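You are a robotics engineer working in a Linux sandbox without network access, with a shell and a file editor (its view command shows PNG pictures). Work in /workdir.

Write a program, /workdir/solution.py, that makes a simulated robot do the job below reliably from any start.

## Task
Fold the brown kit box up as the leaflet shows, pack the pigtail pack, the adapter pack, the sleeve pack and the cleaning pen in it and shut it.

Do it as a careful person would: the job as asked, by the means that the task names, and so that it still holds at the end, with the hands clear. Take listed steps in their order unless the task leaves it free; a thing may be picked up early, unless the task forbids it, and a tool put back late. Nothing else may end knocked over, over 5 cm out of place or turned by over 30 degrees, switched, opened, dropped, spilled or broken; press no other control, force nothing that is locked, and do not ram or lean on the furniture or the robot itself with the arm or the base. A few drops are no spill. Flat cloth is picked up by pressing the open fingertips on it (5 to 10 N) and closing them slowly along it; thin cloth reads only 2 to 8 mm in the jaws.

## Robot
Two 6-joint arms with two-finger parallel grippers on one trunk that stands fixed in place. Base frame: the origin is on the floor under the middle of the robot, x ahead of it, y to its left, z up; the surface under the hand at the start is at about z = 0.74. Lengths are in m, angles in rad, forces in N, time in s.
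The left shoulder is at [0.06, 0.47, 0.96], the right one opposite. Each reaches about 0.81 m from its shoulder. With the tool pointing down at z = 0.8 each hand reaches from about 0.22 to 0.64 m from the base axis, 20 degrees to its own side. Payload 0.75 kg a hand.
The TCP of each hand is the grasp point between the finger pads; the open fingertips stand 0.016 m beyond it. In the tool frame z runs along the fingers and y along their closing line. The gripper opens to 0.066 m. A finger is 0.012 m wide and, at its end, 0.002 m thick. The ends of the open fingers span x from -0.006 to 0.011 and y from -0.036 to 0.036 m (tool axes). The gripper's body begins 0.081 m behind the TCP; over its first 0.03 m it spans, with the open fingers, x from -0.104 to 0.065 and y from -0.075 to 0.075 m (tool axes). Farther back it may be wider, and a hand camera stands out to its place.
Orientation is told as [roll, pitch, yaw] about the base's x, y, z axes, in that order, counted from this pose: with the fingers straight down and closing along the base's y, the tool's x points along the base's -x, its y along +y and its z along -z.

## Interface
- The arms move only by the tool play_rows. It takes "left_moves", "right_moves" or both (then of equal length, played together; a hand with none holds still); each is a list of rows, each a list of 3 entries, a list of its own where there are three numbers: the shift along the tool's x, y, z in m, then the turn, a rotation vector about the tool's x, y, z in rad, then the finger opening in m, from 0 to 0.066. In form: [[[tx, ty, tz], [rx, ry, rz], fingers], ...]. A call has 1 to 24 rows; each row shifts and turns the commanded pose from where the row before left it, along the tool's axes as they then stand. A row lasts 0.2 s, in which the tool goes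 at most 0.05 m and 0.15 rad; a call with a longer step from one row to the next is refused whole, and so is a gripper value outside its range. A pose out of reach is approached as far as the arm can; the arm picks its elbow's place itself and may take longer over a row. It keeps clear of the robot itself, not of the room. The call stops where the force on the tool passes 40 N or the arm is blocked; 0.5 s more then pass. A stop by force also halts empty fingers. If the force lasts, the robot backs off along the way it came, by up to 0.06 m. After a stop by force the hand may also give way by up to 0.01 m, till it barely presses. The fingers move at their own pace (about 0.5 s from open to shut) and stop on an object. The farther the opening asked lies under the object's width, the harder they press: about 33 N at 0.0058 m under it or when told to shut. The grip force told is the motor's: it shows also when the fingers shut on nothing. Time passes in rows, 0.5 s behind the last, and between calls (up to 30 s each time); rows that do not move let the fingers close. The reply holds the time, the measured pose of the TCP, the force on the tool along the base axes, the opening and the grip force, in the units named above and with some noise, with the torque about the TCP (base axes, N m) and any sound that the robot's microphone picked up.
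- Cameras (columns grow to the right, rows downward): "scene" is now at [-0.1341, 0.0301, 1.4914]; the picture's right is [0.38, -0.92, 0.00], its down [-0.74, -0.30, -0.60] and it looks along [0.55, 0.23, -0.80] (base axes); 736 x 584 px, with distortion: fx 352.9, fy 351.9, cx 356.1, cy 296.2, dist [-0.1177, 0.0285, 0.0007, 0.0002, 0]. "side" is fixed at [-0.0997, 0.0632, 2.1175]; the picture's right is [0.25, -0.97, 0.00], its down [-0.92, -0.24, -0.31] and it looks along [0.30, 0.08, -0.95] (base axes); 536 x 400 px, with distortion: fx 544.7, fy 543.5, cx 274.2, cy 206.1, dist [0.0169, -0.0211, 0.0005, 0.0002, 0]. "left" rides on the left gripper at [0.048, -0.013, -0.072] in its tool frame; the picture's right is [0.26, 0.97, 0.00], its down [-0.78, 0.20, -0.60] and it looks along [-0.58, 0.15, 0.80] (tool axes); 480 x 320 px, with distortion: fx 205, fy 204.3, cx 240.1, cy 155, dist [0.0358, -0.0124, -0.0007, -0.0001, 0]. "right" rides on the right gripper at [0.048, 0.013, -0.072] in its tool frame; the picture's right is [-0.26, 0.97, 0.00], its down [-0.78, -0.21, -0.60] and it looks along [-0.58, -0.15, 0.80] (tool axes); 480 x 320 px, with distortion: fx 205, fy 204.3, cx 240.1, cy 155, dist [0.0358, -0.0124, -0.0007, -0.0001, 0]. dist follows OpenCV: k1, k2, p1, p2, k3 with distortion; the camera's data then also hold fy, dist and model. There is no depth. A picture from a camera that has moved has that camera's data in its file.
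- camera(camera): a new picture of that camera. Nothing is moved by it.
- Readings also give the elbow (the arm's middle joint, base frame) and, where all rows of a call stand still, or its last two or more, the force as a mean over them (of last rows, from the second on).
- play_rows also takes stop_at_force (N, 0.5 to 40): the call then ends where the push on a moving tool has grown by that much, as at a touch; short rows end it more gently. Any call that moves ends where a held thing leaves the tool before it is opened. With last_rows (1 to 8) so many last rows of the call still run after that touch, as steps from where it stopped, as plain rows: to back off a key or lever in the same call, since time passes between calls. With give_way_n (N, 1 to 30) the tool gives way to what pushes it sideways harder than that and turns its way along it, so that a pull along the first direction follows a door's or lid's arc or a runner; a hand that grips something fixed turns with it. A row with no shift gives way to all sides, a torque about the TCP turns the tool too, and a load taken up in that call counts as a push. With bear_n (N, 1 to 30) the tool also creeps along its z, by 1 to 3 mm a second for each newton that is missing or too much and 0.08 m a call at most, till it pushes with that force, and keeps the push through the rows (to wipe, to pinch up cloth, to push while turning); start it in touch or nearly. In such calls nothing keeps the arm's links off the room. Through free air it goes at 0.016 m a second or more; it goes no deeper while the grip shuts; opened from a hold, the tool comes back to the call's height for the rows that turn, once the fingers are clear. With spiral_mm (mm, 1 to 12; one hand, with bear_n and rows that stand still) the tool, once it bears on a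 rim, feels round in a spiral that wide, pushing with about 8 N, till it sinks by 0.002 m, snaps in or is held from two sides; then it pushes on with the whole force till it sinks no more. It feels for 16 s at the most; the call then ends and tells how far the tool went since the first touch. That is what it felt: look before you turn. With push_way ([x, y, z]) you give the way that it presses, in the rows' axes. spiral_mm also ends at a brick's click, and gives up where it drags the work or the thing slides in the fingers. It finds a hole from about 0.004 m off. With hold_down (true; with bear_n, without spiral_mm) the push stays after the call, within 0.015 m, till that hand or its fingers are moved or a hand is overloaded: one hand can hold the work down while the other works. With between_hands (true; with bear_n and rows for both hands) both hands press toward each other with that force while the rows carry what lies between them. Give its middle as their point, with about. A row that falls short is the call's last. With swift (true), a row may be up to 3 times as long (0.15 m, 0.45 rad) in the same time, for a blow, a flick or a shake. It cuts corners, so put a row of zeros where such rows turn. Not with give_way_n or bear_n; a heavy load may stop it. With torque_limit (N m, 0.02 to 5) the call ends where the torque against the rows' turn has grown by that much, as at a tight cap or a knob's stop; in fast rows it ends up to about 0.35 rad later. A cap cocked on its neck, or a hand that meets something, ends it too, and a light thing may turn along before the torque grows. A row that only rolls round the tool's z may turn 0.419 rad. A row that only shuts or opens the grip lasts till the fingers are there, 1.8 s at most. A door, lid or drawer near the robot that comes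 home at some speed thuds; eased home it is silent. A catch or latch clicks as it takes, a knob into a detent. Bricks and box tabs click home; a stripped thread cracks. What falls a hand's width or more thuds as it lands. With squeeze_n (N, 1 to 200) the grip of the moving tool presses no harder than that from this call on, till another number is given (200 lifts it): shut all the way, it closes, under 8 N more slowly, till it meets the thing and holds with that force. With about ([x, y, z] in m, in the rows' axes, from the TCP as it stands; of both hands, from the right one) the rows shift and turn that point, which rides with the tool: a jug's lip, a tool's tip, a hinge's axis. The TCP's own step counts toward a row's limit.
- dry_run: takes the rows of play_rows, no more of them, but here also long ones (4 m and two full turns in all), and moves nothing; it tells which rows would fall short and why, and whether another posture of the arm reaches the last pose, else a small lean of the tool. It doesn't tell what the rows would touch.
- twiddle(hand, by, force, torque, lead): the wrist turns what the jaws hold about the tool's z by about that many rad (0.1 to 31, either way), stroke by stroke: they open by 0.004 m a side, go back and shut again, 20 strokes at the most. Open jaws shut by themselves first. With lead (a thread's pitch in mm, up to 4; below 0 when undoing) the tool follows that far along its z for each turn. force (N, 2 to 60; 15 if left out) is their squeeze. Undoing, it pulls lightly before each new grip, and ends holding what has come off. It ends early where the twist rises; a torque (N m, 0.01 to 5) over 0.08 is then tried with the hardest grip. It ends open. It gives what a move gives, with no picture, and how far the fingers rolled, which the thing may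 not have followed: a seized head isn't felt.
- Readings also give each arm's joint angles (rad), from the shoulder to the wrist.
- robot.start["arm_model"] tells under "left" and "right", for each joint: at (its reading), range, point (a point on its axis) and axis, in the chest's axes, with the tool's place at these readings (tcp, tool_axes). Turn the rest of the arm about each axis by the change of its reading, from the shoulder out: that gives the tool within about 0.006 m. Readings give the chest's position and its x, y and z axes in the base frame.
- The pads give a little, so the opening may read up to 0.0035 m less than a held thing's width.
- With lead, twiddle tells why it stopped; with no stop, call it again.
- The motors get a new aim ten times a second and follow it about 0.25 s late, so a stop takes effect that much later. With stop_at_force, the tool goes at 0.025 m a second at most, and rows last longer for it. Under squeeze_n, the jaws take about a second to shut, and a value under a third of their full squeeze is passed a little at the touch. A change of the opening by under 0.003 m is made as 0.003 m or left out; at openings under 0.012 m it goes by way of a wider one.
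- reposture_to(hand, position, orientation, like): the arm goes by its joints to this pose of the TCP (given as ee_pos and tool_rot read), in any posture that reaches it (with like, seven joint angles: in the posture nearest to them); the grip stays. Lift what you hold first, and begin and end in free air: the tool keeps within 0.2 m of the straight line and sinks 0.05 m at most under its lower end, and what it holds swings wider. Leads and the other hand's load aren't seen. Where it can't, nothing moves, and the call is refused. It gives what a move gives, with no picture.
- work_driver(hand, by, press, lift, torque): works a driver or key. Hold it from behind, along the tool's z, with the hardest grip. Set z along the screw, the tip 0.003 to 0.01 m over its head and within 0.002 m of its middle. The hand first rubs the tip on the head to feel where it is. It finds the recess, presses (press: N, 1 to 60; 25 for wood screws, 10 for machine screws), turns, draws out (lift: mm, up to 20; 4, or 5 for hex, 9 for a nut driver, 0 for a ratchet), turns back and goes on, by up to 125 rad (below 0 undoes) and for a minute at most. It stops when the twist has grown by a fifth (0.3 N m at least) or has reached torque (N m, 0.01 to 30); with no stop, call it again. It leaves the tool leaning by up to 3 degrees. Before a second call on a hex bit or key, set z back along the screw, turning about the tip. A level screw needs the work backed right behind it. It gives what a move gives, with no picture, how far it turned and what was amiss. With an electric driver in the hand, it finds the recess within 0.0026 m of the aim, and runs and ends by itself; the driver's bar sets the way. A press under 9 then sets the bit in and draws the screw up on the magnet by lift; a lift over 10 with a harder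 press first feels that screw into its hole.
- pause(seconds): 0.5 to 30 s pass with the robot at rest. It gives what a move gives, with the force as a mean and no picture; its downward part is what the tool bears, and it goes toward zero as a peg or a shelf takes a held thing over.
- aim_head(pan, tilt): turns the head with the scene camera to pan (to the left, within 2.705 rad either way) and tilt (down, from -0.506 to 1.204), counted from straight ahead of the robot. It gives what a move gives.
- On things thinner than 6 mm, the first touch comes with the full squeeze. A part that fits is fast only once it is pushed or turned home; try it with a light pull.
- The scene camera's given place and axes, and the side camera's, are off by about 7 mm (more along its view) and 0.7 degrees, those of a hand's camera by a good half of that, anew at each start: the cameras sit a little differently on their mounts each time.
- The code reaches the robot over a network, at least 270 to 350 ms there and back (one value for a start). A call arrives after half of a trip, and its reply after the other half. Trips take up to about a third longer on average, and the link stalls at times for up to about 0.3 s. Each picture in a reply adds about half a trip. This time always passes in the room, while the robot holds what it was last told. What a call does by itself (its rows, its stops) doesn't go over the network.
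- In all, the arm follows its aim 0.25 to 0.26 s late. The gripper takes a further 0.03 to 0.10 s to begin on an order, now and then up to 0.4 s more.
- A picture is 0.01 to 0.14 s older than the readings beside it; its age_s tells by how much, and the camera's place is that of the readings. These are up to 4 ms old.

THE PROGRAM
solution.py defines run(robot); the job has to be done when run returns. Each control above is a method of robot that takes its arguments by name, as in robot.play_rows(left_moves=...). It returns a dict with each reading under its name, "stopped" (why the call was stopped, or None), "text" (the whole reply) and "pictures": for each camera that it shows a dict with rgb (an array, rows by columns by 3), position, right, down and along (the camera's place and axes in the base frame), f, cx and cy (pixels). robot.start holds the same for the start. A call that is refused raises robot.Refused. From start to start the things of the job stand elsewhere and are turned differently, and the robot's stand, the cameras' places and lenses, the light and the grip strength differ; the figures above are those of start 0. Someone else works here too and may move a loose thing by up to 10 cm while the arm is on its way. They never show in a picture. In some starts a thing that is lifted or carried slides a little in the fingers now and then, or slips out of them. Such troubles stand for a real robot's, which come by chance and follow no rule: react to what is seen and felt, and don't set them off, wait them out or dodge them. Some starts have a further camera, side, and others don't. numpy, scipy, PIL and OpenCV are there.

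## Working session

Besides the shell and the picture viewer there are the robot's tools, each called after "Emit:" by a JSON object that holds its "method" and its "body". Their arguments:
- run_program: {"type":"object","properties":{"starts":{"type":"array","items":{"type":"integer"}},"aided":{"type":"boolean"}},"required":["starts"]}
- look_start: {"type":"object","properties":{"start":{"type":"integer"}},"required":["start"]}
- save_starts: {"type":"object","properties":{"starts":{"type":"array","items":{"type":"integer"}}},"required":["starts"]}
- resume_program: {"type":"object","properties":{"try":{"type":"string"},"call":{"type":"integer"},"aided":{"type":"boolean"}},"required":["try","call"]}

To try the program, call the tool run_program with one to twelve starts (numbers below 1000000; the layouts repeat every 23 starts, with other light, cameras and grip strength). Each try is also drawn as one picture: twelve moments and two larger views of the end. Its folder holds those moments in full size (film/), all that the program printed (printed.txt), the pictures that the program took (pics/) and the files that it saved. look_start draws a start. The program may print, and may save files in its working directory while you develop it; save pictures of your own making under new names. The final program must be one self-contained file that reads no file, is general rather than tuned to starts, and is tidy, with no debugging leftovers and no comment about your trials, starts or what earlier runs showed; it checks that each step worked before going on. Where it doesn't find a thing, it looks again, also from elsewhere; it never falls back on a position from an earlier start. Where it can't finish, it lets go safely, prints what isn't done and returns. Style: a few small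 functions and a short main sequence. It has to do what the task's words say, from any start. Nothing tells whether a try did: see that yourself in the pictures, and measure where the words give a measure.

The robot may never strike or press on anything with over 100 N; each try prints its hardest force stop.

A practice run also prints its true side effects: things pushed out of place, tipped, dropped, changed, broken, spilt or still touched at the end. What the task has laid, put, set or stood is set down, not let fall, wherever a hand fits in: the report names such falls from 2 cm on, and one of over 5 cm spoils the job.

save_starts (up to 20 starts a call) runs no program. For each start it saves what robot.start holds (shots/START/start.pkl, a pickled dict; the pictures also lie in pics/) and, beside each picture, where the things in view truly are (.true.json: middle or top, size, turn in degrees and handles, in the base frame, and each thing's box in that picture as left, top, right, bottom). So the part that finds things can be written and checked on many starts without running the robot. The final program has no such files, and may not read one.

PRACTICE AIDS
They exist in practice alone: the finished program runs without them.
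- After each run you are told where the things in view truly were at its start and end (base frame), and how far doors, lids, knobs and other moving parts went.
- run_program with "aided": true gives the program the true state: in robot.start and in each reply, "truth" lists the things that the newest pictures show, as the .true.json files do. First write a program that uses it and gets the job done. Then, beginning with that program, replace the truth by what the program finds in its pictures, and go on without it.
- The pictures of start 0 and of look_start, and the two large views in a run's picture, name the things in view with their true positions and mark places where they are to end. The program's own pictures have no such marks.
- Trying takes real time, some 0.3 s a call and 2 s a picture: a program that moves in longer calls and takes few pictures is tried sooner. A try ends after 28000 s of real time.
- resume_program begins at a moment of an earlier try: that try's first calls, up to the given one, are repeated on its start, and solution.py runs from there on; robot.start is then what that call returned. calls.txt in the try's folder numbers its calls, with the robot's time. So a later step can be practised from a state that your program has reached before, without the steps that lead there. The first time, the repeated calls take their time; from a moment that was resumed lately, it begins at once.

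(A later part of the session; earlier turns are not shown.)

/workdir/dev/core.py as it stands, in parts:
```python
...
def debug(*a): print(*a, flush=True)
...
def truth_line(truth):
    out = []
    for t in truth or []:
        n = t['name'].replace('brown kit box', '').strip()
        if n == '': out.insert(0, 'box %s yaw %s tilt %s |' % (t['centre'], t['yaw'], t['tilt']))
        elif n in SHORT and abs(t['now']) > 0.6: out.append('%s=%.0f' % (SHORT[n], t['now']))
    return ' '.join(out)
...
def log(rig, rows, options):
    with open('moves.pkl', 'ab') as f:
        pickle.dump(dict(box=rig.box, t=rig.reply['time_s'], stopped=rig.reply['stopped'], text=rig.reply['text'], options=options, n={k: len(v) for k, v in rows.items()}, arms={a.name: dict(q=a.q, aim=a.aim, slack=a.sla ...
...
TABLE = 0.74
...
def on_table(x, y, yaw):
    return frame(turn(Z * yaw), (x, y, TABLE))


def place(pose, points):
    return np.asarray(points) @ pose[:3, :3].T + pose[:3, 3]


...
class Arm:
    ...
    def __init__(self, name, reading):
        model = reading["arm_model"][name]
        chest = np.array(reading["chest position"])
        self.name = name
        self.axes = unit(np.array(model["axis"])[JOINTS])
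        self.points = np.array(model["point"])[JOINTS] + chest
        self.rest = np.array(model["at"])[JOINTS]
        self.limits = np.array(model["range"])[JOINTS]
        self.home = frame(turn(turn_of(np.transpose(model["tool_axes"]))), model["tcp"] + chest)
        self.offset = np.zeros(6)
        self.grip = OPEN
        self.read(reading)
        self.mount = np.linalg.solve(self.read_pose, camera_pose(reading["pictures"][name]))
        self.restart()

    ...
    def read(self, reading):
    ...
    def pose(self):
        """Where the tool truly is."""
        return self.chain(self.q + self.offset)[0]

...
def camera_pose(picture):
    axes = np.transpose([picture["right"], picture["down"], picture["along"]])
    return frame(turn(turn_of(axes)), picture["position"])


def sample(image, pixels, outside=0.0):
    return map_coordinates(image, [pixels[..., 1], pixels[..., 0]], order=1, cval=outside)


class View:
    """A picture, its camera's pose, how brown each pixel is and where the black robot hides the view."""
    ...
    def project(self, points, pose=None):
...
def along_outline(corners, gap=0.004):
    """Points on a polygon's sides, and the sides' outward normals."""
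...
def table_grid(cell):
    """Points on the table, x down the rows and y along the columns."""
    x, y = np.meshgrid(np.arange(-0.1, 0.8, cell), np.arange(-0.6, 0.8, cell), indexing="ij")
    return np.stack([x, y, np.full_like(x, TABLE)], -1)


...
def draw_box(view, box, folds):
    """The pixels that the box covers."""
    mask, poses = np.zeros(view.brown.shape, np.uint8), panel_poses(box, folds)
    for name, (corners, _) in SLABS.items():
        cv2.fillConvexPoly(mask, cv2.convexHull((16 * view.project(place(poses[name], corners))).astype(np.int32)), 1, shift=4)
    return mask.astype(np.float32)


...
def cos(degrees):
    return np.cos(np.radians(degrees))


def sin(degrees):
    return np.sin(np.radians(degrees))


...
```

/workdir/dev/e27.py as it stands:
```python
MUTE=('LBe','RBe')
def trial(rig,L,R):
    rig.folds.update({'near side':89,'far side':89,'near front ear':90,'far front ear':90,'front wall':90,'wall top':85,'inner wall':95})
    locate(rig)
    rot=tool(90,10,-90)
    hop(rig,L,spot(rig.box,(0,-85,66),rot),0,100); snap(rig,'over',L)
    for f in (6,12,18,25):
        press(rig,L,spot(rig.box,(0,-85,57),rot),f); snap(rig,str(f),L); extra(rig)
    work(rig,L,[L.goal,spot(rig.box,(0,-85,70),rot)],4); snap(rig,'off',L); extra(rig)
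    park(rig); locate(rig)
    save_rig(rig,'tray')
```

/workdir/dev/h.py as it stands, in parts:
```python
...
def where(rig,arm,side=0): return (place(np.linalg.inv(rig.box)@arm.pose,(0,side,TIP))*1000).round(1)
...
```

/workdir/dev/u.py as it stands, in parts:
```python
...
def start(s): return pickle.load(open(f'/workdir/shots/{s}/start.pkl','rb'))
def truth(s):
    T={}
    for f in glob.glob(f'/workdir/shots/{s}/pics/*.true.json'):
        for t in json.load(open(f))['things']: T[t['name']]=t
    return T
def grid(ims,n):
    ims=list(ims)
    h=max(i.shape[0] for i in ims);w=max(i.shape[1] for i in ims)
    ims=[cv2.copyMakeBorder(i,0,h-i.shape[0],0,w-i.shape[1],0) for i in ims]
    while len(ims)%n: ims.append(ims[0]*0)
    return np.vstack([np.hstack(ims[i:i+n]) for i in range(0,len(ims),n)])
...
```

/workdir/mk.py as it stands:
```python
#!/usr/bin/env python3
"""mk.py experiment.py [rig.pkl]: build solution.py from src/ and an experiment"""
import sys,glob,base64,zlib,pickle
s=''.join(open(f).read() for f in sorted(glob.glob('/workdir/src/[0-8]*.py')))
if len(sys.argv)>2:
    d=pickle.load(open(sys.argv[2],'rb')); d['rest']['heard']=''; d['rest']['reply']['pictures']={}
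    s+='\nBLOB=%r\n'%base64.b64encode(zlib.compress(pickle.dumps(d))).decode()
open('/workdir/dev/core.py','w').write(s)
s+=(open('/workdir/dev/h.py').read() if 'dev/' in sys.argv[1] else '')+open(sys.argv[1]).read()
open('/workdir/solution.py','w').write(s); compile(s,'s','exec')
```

View /workdir/dev/a.png

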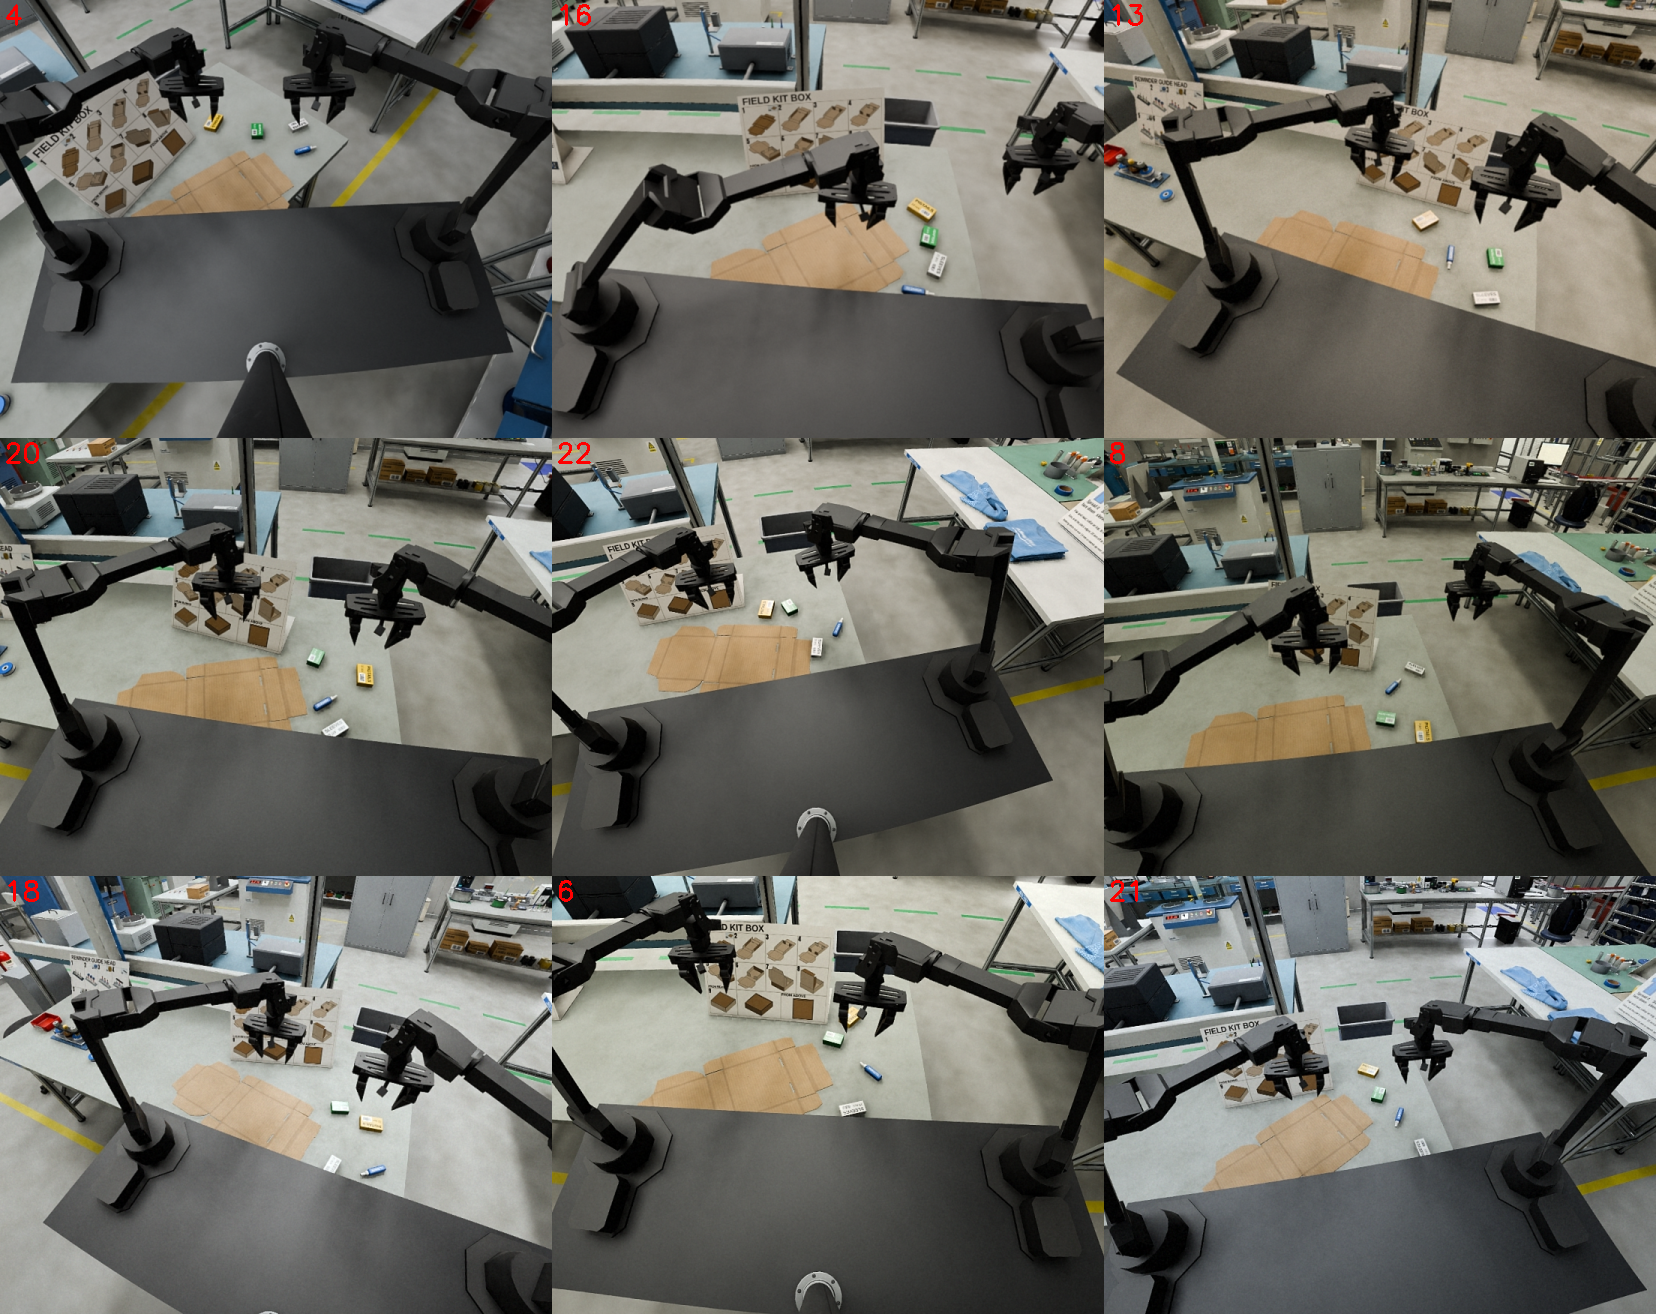

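```bash
cd /workdir; cat > src/55_items.py <<'E'


# ---------------------------------------------------------------- the things to pack

# Length, width and height in mm; of the pen, its blue body.
ITEMS = {"pigtail pack": (75, 48, 20), "adapter pack": (60, 42, 22), "sleeve pack": (70, 34, 18), "cleaning pen": (62, 18, 18)}
CELL = 0.002


class Plan:
    """A picture redrawn as from above at the height of the packs' tops, its colours counted from the table's."""

    def __init__(self, view, masked):
        self.grid, self.eye = table_grid(CELL) + 0.02 * Z, view.pose[:3, 3]
        pixels = view.project(self.grid)
        colour = np.dstack([sample(view.colour[..., k], pixels) for k in range(3)])
        self.seen = sample(masked, pixels, 1) == 0
        bare = colour[self.seen & (np.linalg.norm(self.grid[..., :2] - (0.4, -0.1), axis=2) < 0.25)]
        table = np.median(bare, 0) if len(bare) else np.full(3, 128.0)
        grey = np.ptp(np.log((colour + 12) / (table + 12)), axis=2) < 0.2
        self.seen &= cv2.morphologyEx((grey & (colour.sum(2) < 0.55 * table.sum())).astype(np.uint8), cv2.MORPH_OPEN, np.ones((9, 9))) == 0
        table = cv2.medianBlur(np.where((self.seen & grey)[..., None], colour, table).astype(np.uint8), 61)
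        self.shade = np.log((colour + 12) / (table + 12.0))
        red, green, blue = self.shade.transpose(2, 0, 1)
        tints = [np.minimum(red, green + 0.1) - blue - 0.1, green - np.maximum(red, blue), 0, blue - np.maximum(red + 0.1, green)]
        tints[2] = 1.5 * np.minimum(self.shade.min(2), 0.2 - np.ptp(self.shade, axis=2))
        self.tint = {name: np.clip(tint / 0.1 - 0.5, 0, 1) * self.seen for name, tint in zip(ITEMS, tints)}
        self.plain = (np.abs(self.shade).max(2) < 0.1) & self.seen

    def at(self, image, points):
        cells = (points - self.grid[0, 0, :2]) / CELL
        return sample(image.astype(np.float32), cells[..., ::-1])

    def scores(self, name, poses):
        """How well a block with the item's size and colour fits at each x, y and yaw."""
        length, width, height = np.divide(ITEMS[name], 1000)
        rim, out = along_outline(np.array([(-1, -1), (1, -1), (1, 1), (-1, 1)]) * (length / 2, width / 2))
        axes = np.stack([np.cos(poses[:, 2:]), np.sin(poses[:, 2:])], -1)
        rim, out = (v[:, :1] * axes + v[:, 1:2] * axes[..., ::-1] * (-1, 1) for v in (rim, out))
        middle = poses[:, None, :2]
        sink = (self.eye[:2] - middle) * height / (self.eye[2] - TABLE)
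        top, foot = middle + rim, middle + rim + sink * ((sink * out).sum(2, keepdims=True) > 0)

        def contrast(points):
            inner, outer = points - 0.0025 * out, points + 0.0025 * out
            step = np.stack([self.at(self.shade[..., k], inner) - self.at(self.shade[..., k], outer) for k in range(3)])
            strength = np.tanh(np.abs(step).max(0) / 0.3)
            return np.where(np.minimum(self.at(self.seen, inner), self.at(self.seen, outer)) > 0.9, strength, 0.25).mean(1)

        tint = self.at(cv2.dilate(self.tint[name], np.ones((2, 2))), np.hstack([middle + 0.8 * rim, middle + 0.4 * rim, foot - 0.003 * out]))
        around = self.at(self.plain + 0.5 * ~self.seen - self.tint[name], foot + 0.011 * out)
        return (contrast(top) + contrast(foot)) / 2 * np.sqrt(tint.mean(1)) * (1 + around.mean(1)) / 2

    def fit(self, name, point):
        best = np.r_[point, 0]
        for shift, turning, count in ((0.004, np.pi / 13, 4), (0.0015, 0.06, 2), (0.0006, 0.02, 2)):
            shifts, turns = shift * np.arange(-count, count + 1), turning * np.arange(-1.5 * count, 1.5 * count + 1)
            poses = best + np.stack(np.meshgrid(shifts, shifts, turns), -1).reshape(-1, 3)
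            scores = self.scores(name, poses)
            best = poses[scores.argmax()]
        return scores.max(), best

    def find(self, name, near=(0.42, -0.1), within=0.34):
        """The item's x, y and yaw, or None."""
        heat = cv2.GaussianBlur(self.tint[name], (0, 0), 6) - cv2.GaussianBlur(self.tint[name], (0, 0), 20)
        heat *= np.linalg.norm(self.grid[..., :2] - near, axis=2) < within
        peaks = np.argwhere((heat == cv2.dilate(heat, np.ones((21, 21)))) & (heat > 0.05))
        peaks = sorted(map(tuple, peaks), key=lambda cell: -heat[cell])[:8]
        fits = sorted((self.fit(name, self.grid[cell][:2]) for cell in peaks), key=lambda fit: -fit[0])
        debug(name, [(round(s, 2), p.round(3)) for s, p in fits[:2]])
        self.fits = fits
        return fits[0][1] if fits and fits[0][0] > 0.25 else None
E
./mk.py dev/e27.py; cat > dev/it.py <<'E'
import sys,time; sys.path.insert(0,'/workdir/dev')
from core import *
import core,u
core.debug=lambda *a:None
for s in map(int,sys.argv[1:]):
    st=u.start(s); T=u.truth(s); p=st['pictures']['scene']; v=View(p,camera_pose(p))
    b=T['brown kit box']; box=on_table(*b['centre'][:2],np.radians(b['yaw']))
    t=time.time(); P=Plan(v,cv2.dilate(draw_box(v,box,{}),np.ones((5,5)))); o=[]
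    for n in ITEMS:
        P.find(n); f=P.fits+[(0,np.zeros(3))]*2; c=np.array(T[n]['centre'][:2]); a=np.radians(T[n]['yaw'])
        if 'pen' in n: c=c-0.01*np.array([np.cos(a),np.sin(a)])
        o.append('%.2f/%.2f %4.0f %4.0f %3.0f'%(f[0][0],f[1][0],*(1000*(f[0][1][:2]-c)),(np.degrees(f[0][1][2]-a)+90)%180-90))
    print('%2d'%s,' | '.join(o),'%.1fs'%(time.time()-t))
E
python3 dev/it.py $(seq 0 22)
```

```text
 0 0.39/0.35  170  182 -65 | 0.51/0.00    7    9  -0 | 0.57/0.33    3    8   1 | 0.59/0.00   -3   10   0 1.5s
 1 0.55/0.36    6   -2  -4 | 0.31/0.00   -9    3   2 | 0.52/0.35    6   -2  -1 | 0.57/0.00   -1    2   2 1.3s
 2 0.42/0.26   -5  -18   2 | 0.43/0.30   -3  -16  -2 | 0.54/0.27   -5  -15   2 | 0.63/0.00   -9  -15  -3 1.7s
 3 0.51/0.39   21    3  -4 | 0.51/0.00   24   -0   1 | 0.42/0.23   23   -0  -2 | 0.54/0.00   11    8  -2 1.5s
 4 0.59/0.40    1    1  -6 | 0.61/0.00    8    4   3 | 0.34/0.31    2    7  -1 | 0.58/0.00    2   10   4 1.7s
 5 0.55/0.43    1  -18   1 | 0.47/0.00    3  -20   0 | 0.44/0.25    5  -21  -1 | 0.78/0.00   -2  -15   1 1.6s
 6 0.45/0.41   61  166 -55 | 0.28/0.00  -26    3   2 | 0.44/0.40    9   -3  -2 | 0.61/0.00    1   -2  -1 1.7s
 7 0.38/0.25  136  254 -82 | 0.56/0.00   21    2   0 | 0.51/0.31   19    4   2 | 0.51/0.00    8    2   5 1.5s
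 8 0.54/0.39   -3    2  -2 | 0.33/0.00   -2    2   5 | 0.38/0.27   -4    1  -1 | 0.62/0.00  -13    3  -1 1.5s
 9 0.58/0.52   -8  -14  -2 | 0.32/0.00  -27  -13  -5 | 0.44/0.28   -7  -10   0 | 0.18/0.00   -5   -7  -2 1.3s
10 0.38/0.27   -1   -2   9 | 0.30/0.00   -9   -5 -59 | 0.58/0.45   13  -10   1 | 0.70/0.00    7   -7  -1 1.7s
11 0.43/0.37   -7   -8   3 | 0.35/0.00  -11  -11 -12 | 0.49/0.23   -6   -7  -1 | 0.60/0.00  -10   -6  -5 1.7s
12 0.58/0.45   -4   -0  -1 | 0.34/0.28   -5    0 -15 | 0.58/0.40   -4   -1   1 | 0.47/0.00   -5   -1  -4 1.9s
13 0.42/0.32  165  -58 -57 | 0.53/0.00   -2   -8   1 | 0.54/0.41    2   -6   1 | 0.57/0.00    1   -4   1 1.9s
14 0.41/0.38    4    1  -1 | 0.46/0.00    4    1  -2 | 0.48/0.27   -0    2  -1 | 0.63/0.00   -3    6   2 1.5s
15 0.67/0.41   92  147  79 | 0.51/0.00   -4   -9   0 | 0.52/0.41   -6   -8   2 | 0.46/0.00  -10  -11   3 1.4s
16 0.56/0.19   -6   12  -2 | 0.47/0.00   -0   10   4 | 0.61/0.27   -4   12   1 | 0.48/0.00   -1   15   6 1.3s
17 0.51/0.46   -4    2  -1 | 0.31/0.00  -13    1  -6 | 0.49/0.31   -4    4   1 | 0.55/0.00   -2    6  -1 1.4s
18 0.49/0.29    5   -6   0 | 0.25/0.00  -32  -11  -2 | 0.36/0.35    4   -4  -2 | 0.57/0.00   -0   -8   7 1.2s
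19 0.51/0.00    7    4   1 | 0.33/0.00  -10    4  -8 | 0.59/0.30    2    2   0 | 0.69/0.00   -5    2  -3 1.1s
20 0.63/0.45    8  -11   1 | 0.29/0.00   -6   -5   2 | 0.51/0.39    9   -9  -2 | 0.61/0.00    3   -7   9 1.7s
21 0.43/0.41  -26  243 -52 | 0.34/0.00  -19    4   3 | 0.33/0.31  247   93 -28 | 0.58/0.00   -2    1  -3 1.3s
22 0.30/0.29  -15    7   6 | 0.25/0.00  -13   -0   1 | 0.45/0.36  194   70  33 | 0.67/0.00   -6    4   2 1.3s
```

```bash
cd /workdir; ls runs/058_start7/pics | grep scene.png | tr '\n' ' '; python3 - <<'E'
import cv2,glob
f=sorted(glob.glob('runs/058_start7/pics/*scene.png'))[-1]
im=cv2.imread(f)
c=cv2.resize(im[110:310,130:380],None,fx=4,fy=4,interpolation=cv2.INTER_CUBIC)
for k in range(0,250,25): cv2.putText(c,str(130+k),(4*k,12),0,.4,(0,0,255)); cv2.line(c,(4*k+2,14),(4*k+2,22),(0,0,255))
for k in range(0,200,25): cv2.putText(c,str(110+k),(0,4*k+12),0,.4,(0,0,255)); cv2.line(c,(26,4*k+2),(34,4*k+2),(0,0,255))
import numpy as np
cv2.imwrite('dev/a.png',np.hstack([c,cv2.copyMakeBorder(im,0,216,0,0,0)]))
E
```

```text
290_scene.png 291_scene.png 294_scene.png 297_scene.png 300_scene.png 303_scene.png 306_scene.png 309_scene.png 312_scene.png 313_scene.png 
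```

View /workdir/dev/a.png

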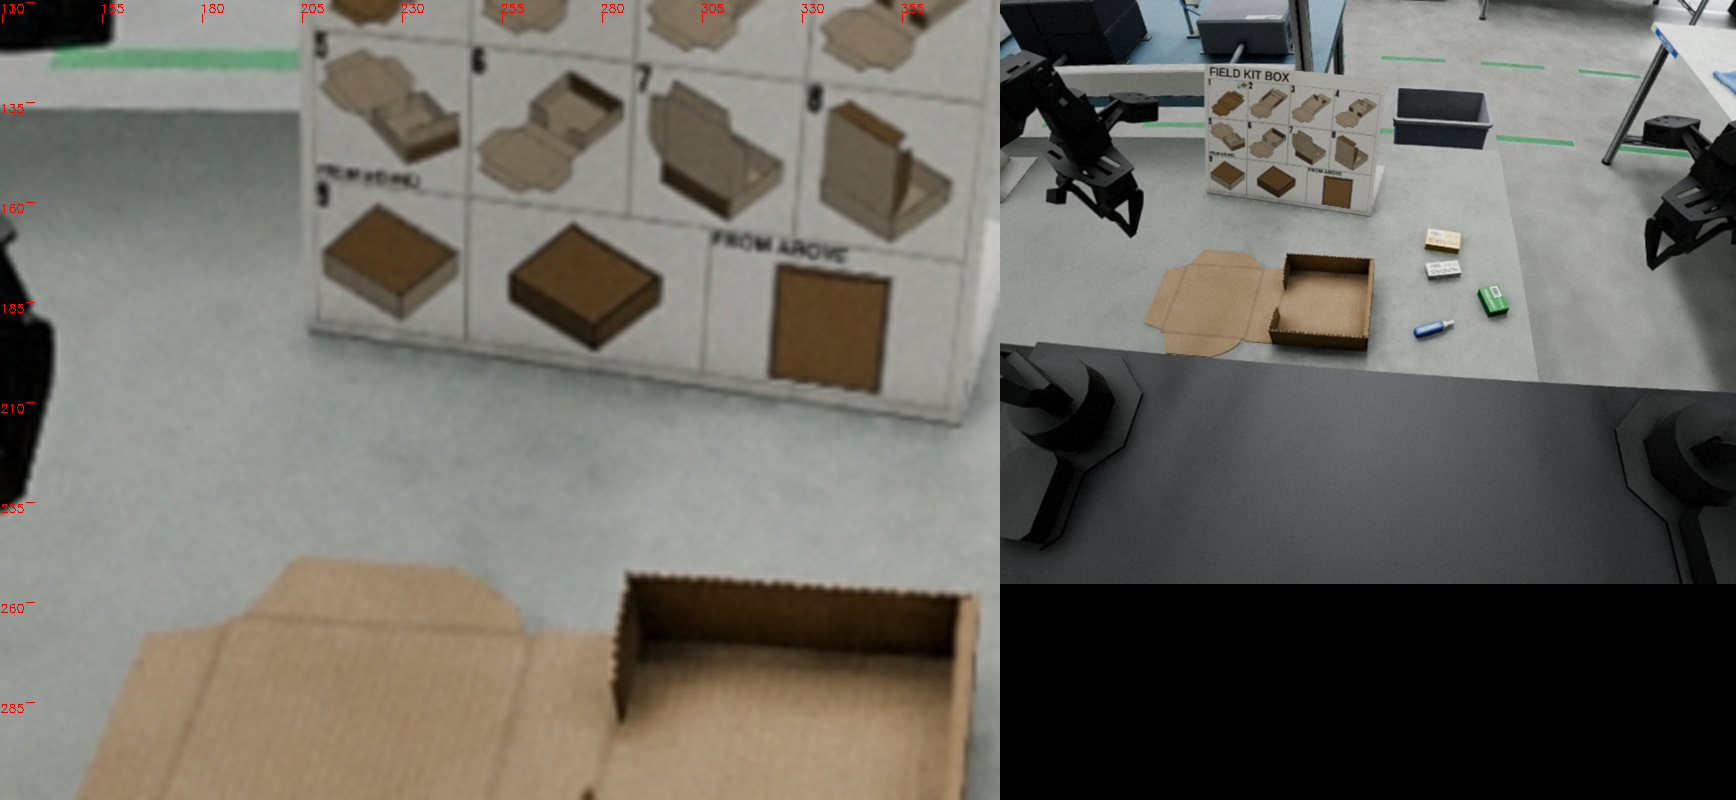

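```bash
cd /workdir; cat > dev/lf.py <<'E'
import sys,json,pickle; sys.path.insert(0,'/workdir/dev')
from core import *
p=json.load(open('runs/058_start7/pics/313_scene.json')); p['rgb']=cv2.imread('runs/058_start7/pics/313_scene.png')[...,::-1].copy()
d=pickle.load(open('dev/tray7.pkl','rb')); v=View(p,camera_pose(p)@d['rest']['head_error'])
px=np.array([(207,192),(370,215.5),(205,64),(384,77)])
def pts(x,uv):
    uv=np.array(uv,float); return place(on_table(*x[:3]),np.stack([uv[...,1]*np.sin(x[3]),-uv[...,0],uv[...,1]*np.cos(x[3])],-1))
f=least_squares(lambda x:(v.project(pts(x,[(-x[4]/2,0),(x[4]/2,0),(-x[4]/2,x[5]),(x[4]/2,x[5])]))-px).ravel(),[.6,.2,0,.3,.4,.3]); print(f.x,f.fun); x=f.x
uv=np.stack(np.meshgrid(np.arange(-.25,.25,.001),np.arange(.35,-.03,-.001)),-1); q=v.project(pts(x,uv)).astype(np.float32)
im=cv2.remap(p['rgb'],q[...,0],q[...,1],cv2.INTER_CUBIC); b=sample(v.brown,q)
n,l,st,c=cv2.connectedComponentsWithStats((b>0.08).astype(np.uint8))
for s,k in zip(st[1:],c[1:]):
    if s[4]>300: print(round(k[0]-250),round(350-k[1]),s[2:])
cv2.imwrite('dev/a.png',np.hstack([im[...,::-1],cv2.cvtColor(np.clip(b*800,0,255).astype(np.uint8),cv2.COLOR_GRAY2BGR)]))
E
python3 dev/lf.py
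```

```text
[ 0.6548  0.2476 -0.1097  0.5304  0.4145  0.3029] [ 0.1076  0.9597 -0.7424 -1.0057 -0.1611 -0.7702  0.7084  0.8076]
-53 226 [  86   64 2901]
47 225 [  85   63 2760]
149 224 [  85   64 2729]
-152 219 [  81   60 2971]
-151 144 [  88   61 3014]
145 136 [  73   74 3563]
-51 136 [  86   70 3249]
45 135 [  79   71 3428]
-27 50 [  96   73 4538]
-153 51 [  89   66 3791]
124 43 [  70   72 4846]
```

View /workdir/dev/a.png

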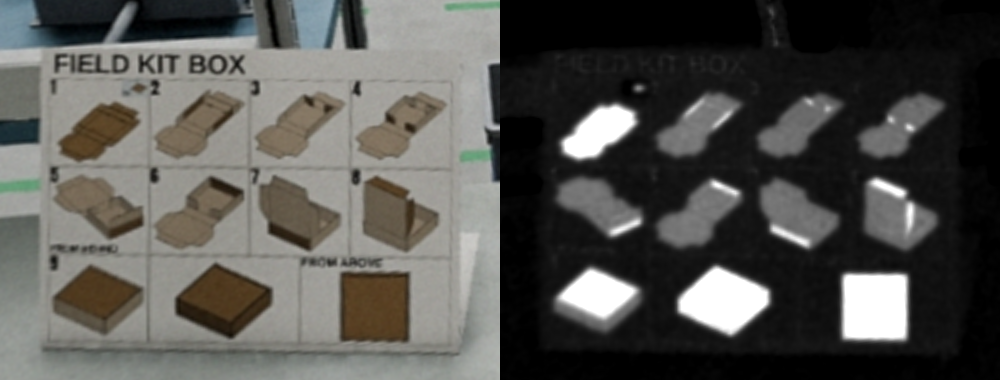

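```bash
cd /workdir; python3 - <<'E'
s=open('src/55_items.py').read()
s=s.replace('''

# ---------------------------------------------------------------- the things to pack
''','''

# ---------------------------------------------------------------- the leaflet

# The middles of its drawings in mm, to the right of the board's middle and up from its foot.
DRAWINGS = np.array([(-152, 219), (-53, 226), (47, 225), (149, 224), (-151, 144), (-51, 136), (45, 135), (145, 136),
                     (-153, 51), (-27, 50), (124, 43)])


def on_board(points):
    """Points of the slanting board in the frame of its foot, whose x runs backward."""
    return np.asarray(points) @ np.array([(0, -1, 0), (0.5, 0, 0.866)]) / 1000


def find_leaflet(view):
    """The pose of the leaflet's foot, from the pattern of its drawings, or None."""
    pattern = on_board(DRAWINGS[:, None] + [(0, 0), (-50, 0), (50, 0), (0, 43), (0, -41)])
    brown = cv2.GaussianBlur(view.brown, (0, 0), 1.5)
    best, score = np.array([0.5, 0.3, 0]), 0
    for shift, turning, count in ((0.015, 0.06, 22), (0.004, 0.015, 5)):
        steps = np.arange(-count, count + 1)
        spots, yaws = best[:2] + shift * np.stack(np.meshgrid(steps, steps), -1).reshape(-1, 2), best[2] + turning * steps
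        for yaw in yaws:
            pixels = view.project(place(on_table(0, 0, yaw), pattern) + np.insert(spots, 2, 0, 1)[:, None, None])
            found = sample(brown, pixels)
            rise = np.clip((found[..., :1] - found[..., 1:]) / 0.1, -1, 1)
            scores = ((rise.min(2) + rise.mean(2)) * (sample(view.hidden, pixels[:, :, 0], 1) == 0)).sum(1) / 2
            if scores.max() > score:
                best, score = np.r_[spots[scores.argmax()], yaw], scores.max()
    debug("leaflet", best.round(3), round(score, 1))
    return on_table(*best) if score > 3 else None


def clutter(rig, view):
    """The pixels that the box and the leaflet cover."""
    mask = draw_box(view, rig.box, rig.folds)
    corners = [(x, y, z) for y in (-0.21, 0.21) for x, z in ((0, 0), (0.15, 0), (0.15, 0.26))]
    cv2.fillConvexPoly(mask, cv2.convexHull(np.clip(view.project(place(rig.leaflet, corners)), -9999, 9999).astype(np.int32)), 1)
    return cv2.dilate(mask, np.ones((5, 5)))


# ---------------------------------------------------------------- the things to pack
''')
s=s.replace('''        tints = [np.minimum(red, green + 0.1) - blue - 0.1, green - np.maximum(red, blue), 0, blue - np.maximum(red + 0.1, green)]
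        tints[2] = 1.5 * np.minimum(self.shade.min(2), 0.2 - np.ptp(self.shade, axis=2))
''','''        yellow = np.minimum(green - blue - 1.2 * (red - green), 3 * (red - green) + 0.1)
        white = 1.5 * np.minimum(self.shade.min(2), 0.2 - np.ptp(self.shade, axis=2))
        tints = yellow, green - np.maximum(red, blue) + 0.01, white, blue - np.maximum(red + 0.1, green)
''')
s=s.replace('''        self.plain = (np.abs(self.shade).max(2) < 0.1) & self.seen
''','''        self.plain = (np.abs(self.shade).max(2) < 0.1) & self.seen
        self.lit = np.clip(self.shade.max(2) / 0.1 - 0.5, 0, 1) * self.seen
''')
s=s.replace('''        tint = self.at(cv2.dilate(self.tint[name], np.ones((2, 2))), np.hstack([middle + 0.8 * rim, middle + 0.4 * rim, foot - 0.003 * out]))
        around = self.at(self.plain + 0.5 * ~self.seen - self.tint[name], foot + 0.011 * out)
        return (contrast(top) + contrast(foot)) / 2 * np.sqrt(tint.mean(1)) * (1 + around.mean(1)) / 2
''','''        face = np.hstack([top - 0.003 * out, middle + 0.4 * rim])
        filled = self.at(np.maximum(self.tint[name], self.lit) + 0.5 * ~self.seen, face).mean(1)
        hues = {other: self.at(tint, np.hstack([face, foot - 0.003 * out])).mean(1) for other, tint in self.tint.items()}
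        hue = hues.pop(name) - sum(hue for other, hue in hues.items() if other != "sleeve pack")
        around = self.at(self.plain + 0.5 * ~self.seen - self.tint[name], foot + 0.011 * out).mean(1)
        return (contrast(top) + contrast(foot)) / 2 * filled * np.tanh(hue / 0.12) * (1 + around) / 2
''')
open('src/55_items.py','w').write(s)
s=open('dev/it.py').read()
s=s.replace("t=time.time(); P=Plan(v,cv2.dilate(draw_box(v,box,{}),np.ones((5,5)))); o=[]","""t=time.time(); rig=type('R',(),dict(box=box,folds={}))(); o=[]
    core.debug=lambda *a:o.append('%s %.1f'%(a[1],a[2])); rig.leaflet=find_leaflet(v); core.debug=lambda *a:None
    if rig.leaflet is None: rig.leaflet=on_table(2,2,0)
    m=clutter(rig,v); P=Plan(v,m); ims.append(cv2.resize((v.rgb[...,::-1]*(1-.4*m[...,None]*(1,1,0))).astype(np.uint8),(330,262),interpolation=cv2.INTER_AREA))""").replace("for s in map","ims=[]\nfor s in map")+"cv2.imwrite('/workdir/dev/a.png',u.grid(ims,5))\n"
open('dev/it.py','w').write(s)
E
./mk.py dev/e27.py; python3 dev/it.py $(seq 0 22)
```

```text
 0 [0.59  0.139 0.015] 8.0 | 0.24/0.00  -29   17   0 | 0.59/0.00    6    9  -0 | 0.57/0.40    3    9   0 | 0.61/0.00   -3   11   0 2.3s
 1 [ 0.691  0.172 -0.06 ] 5.3 | 0.62/0.00    5   -2  -4 | 0.41/0.00    0    2   6 | 0.54/0.33    6   -1   0 | 0.69/0.00   -0    2   2 2.3s
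 2 [0.642 0.12  0.33 ] 5.6 | 0.36/0.33   -4  -22   1 | 0.49/0.34   -3  -17  -2 | 0.57/0.37   -5  -14  -0 | 0.69/0.00  -11  -15   3 2.4s
 3 [ 0.688  0.154 -0.18 ] 5.8 | 0.56/0.00   21    3  -4 | 0.58/0.00   23   -1  -0 | 0.46/0.05   23    1  -1 | 0.54/0.00    9    5  -0 2.1s
 4 [0.38  0.345 0.96 ] 11.0 | 0.63/0.49   -0    1  -5 | 0.63/0.43    8    3   4 | 0.25/0.25    3    5   1 | 0.66/0.00   -5   10   1 2.9s
 5 [ 0.609 -0.008  0.18 ] 7.5 | 0.60/0.52    8  -14   2 | 0.48/0.00    1  -17   1 | 0.37/0.05    5  -21  -1 | 0.79/0.00   -4  -15   0 2.1s
 6 [ 0.609  0.221 -0.18 ] 9.0 | 0.30/0.00   -9    0  -5 | 0.38/0.00   -1    1  10 | 0.40/0.40    8   -2  -2 | 0.67/0.00    1   -2  -1 2.1s
 7 [ 0.687  0.266 -0.21 ] 6.7 | 0.35/0.00    5    7  -2 | 0.58/0.00   19    1   2 | 0.56/0.37   19    4   2 | 0.61/0.00    9    3   8 2.3s
 8 [ 0.595  0.09  -0.225] 5.2 | 0.59/0.04   -4    2  -0 | 0.51/0.00   -5    3   6 | 0.35/0.21   -4    1  -1 | 0.67/0.00  -13    3   0 2.3s
 9 [0.587 0.128 0.105] 6.1 | 0.60/0.00   -7  -14  -2 | 0.39/0.00  -18  -14  -4 | 0.42/0.31   -7  -10   0 | 0.19/0.00   -8   -8  -3 2.1s
10 [0.684 0.21  0.015] 7.1 | 0.27/0.00  -11  -10 -52 | 0.44/0.00    0   -9 -58 | 0.56/0.45   13  -10  -1 | 0.75/0.00    7   -7  -1 2.2s
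11 [ 0.474  0.143 -0.195] 5.3 | 0.34/0.05  -18   -5   8 | 0.42/0.00  -11   -8  -2 | 0.45/0.32   -5   -7  -1 | 0.68/0.00   -9   -6  -5 2.0s
12 [0.53 0.15 0.06] 6.3 | 0.58/0.28   -3   -1  -0 | 0.59/0.39   -2    2  -3 | 0.60/0.40   -4   -1   2 | 0.47/0.00   -8   -0  -1 2.4s
13 [0.559 0.124 0.015] 8.1 | 0.39/0.23   -3  -12  -0 | 0.59/0.00    3   -6   3 | 0.58/0.41    2   -5   1 | 0.59/0.00    1   -3   1 2.4s
14 [0.564 0.229 0.135] 7.0 | 0.32/0.00  -22    3 -51 | 0.50/0.00    2   -0  -3 | 0.51/0.36   -0    2   0 | 0.63/0.00   -3    6  -0 2.2s
15 [0.62  0.217 0.075] 7.2 | 0.32/0.29  -24   -9  -4 | 0.47/0.00   -3   -9   2 | 0.51/0.32   -6   -8   2 | 0.61/0.00  -11  -11   2 2.5s
16 [0.684 0.109 0.075] 5.9 | 0.59/0.00   -8   11  -0 | 0.50/0.00   -0   10   4 | 0.54/0.19   -2   12   1 | 0.48/0.00   -2   16   5 2.2s
17 [ 0.421  0.424 -1.305] 5.6 | 0.56/0.43   -2    1   1 | 0.45/0.00  -13    1  -6 | 0.47/0.30   -4    4   1 | 0.59/0.00   -6    7  -1 2.3s
18 [0.597 0.274 0.345] 6.8 | 0.48/0.00    0   -5  -8 | 0.37/0.00   -8   -7  -7 | 0.39/0.36  219  -94 -68 | 0.62/0.00   -4   -4   1 2.0s
19 [ 0.658  0.267 -0.075] 5.2 | 0.50/0.40    7    5   0 | 0.47/0.00    2    3  -7 | 0.54/0.27    2    2   1 | 0.71/0.00   -5    2  -4 2.1s
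20 [ 0.545  0.266 -0.15 ] 9.2 | 0.65/0.49   11  -11   1 | 0.51/0.41   11   -9  -3 | 0.52/0.41    8   -8  -1 | 0.65/0.00    2   -8   7 2.3s
21 [0.549 0.21  0.18 ] 6.1 | 0.37/0.00  -13    8  14 | 0.43/0.00  -12    0   3 | 0.35/0.25  393  103  50 | 0.60/0.00   -3    1  -2 2.2s
22 [ 0.545  0.349 -0.015] 7.0 | 0.29/0.00  -23    8   7 | 0.35/0.00  -12   -1  -3 | 0.44/0.38  195   70  34 | 0.72/0.00   -6    4   2 2.2s
```

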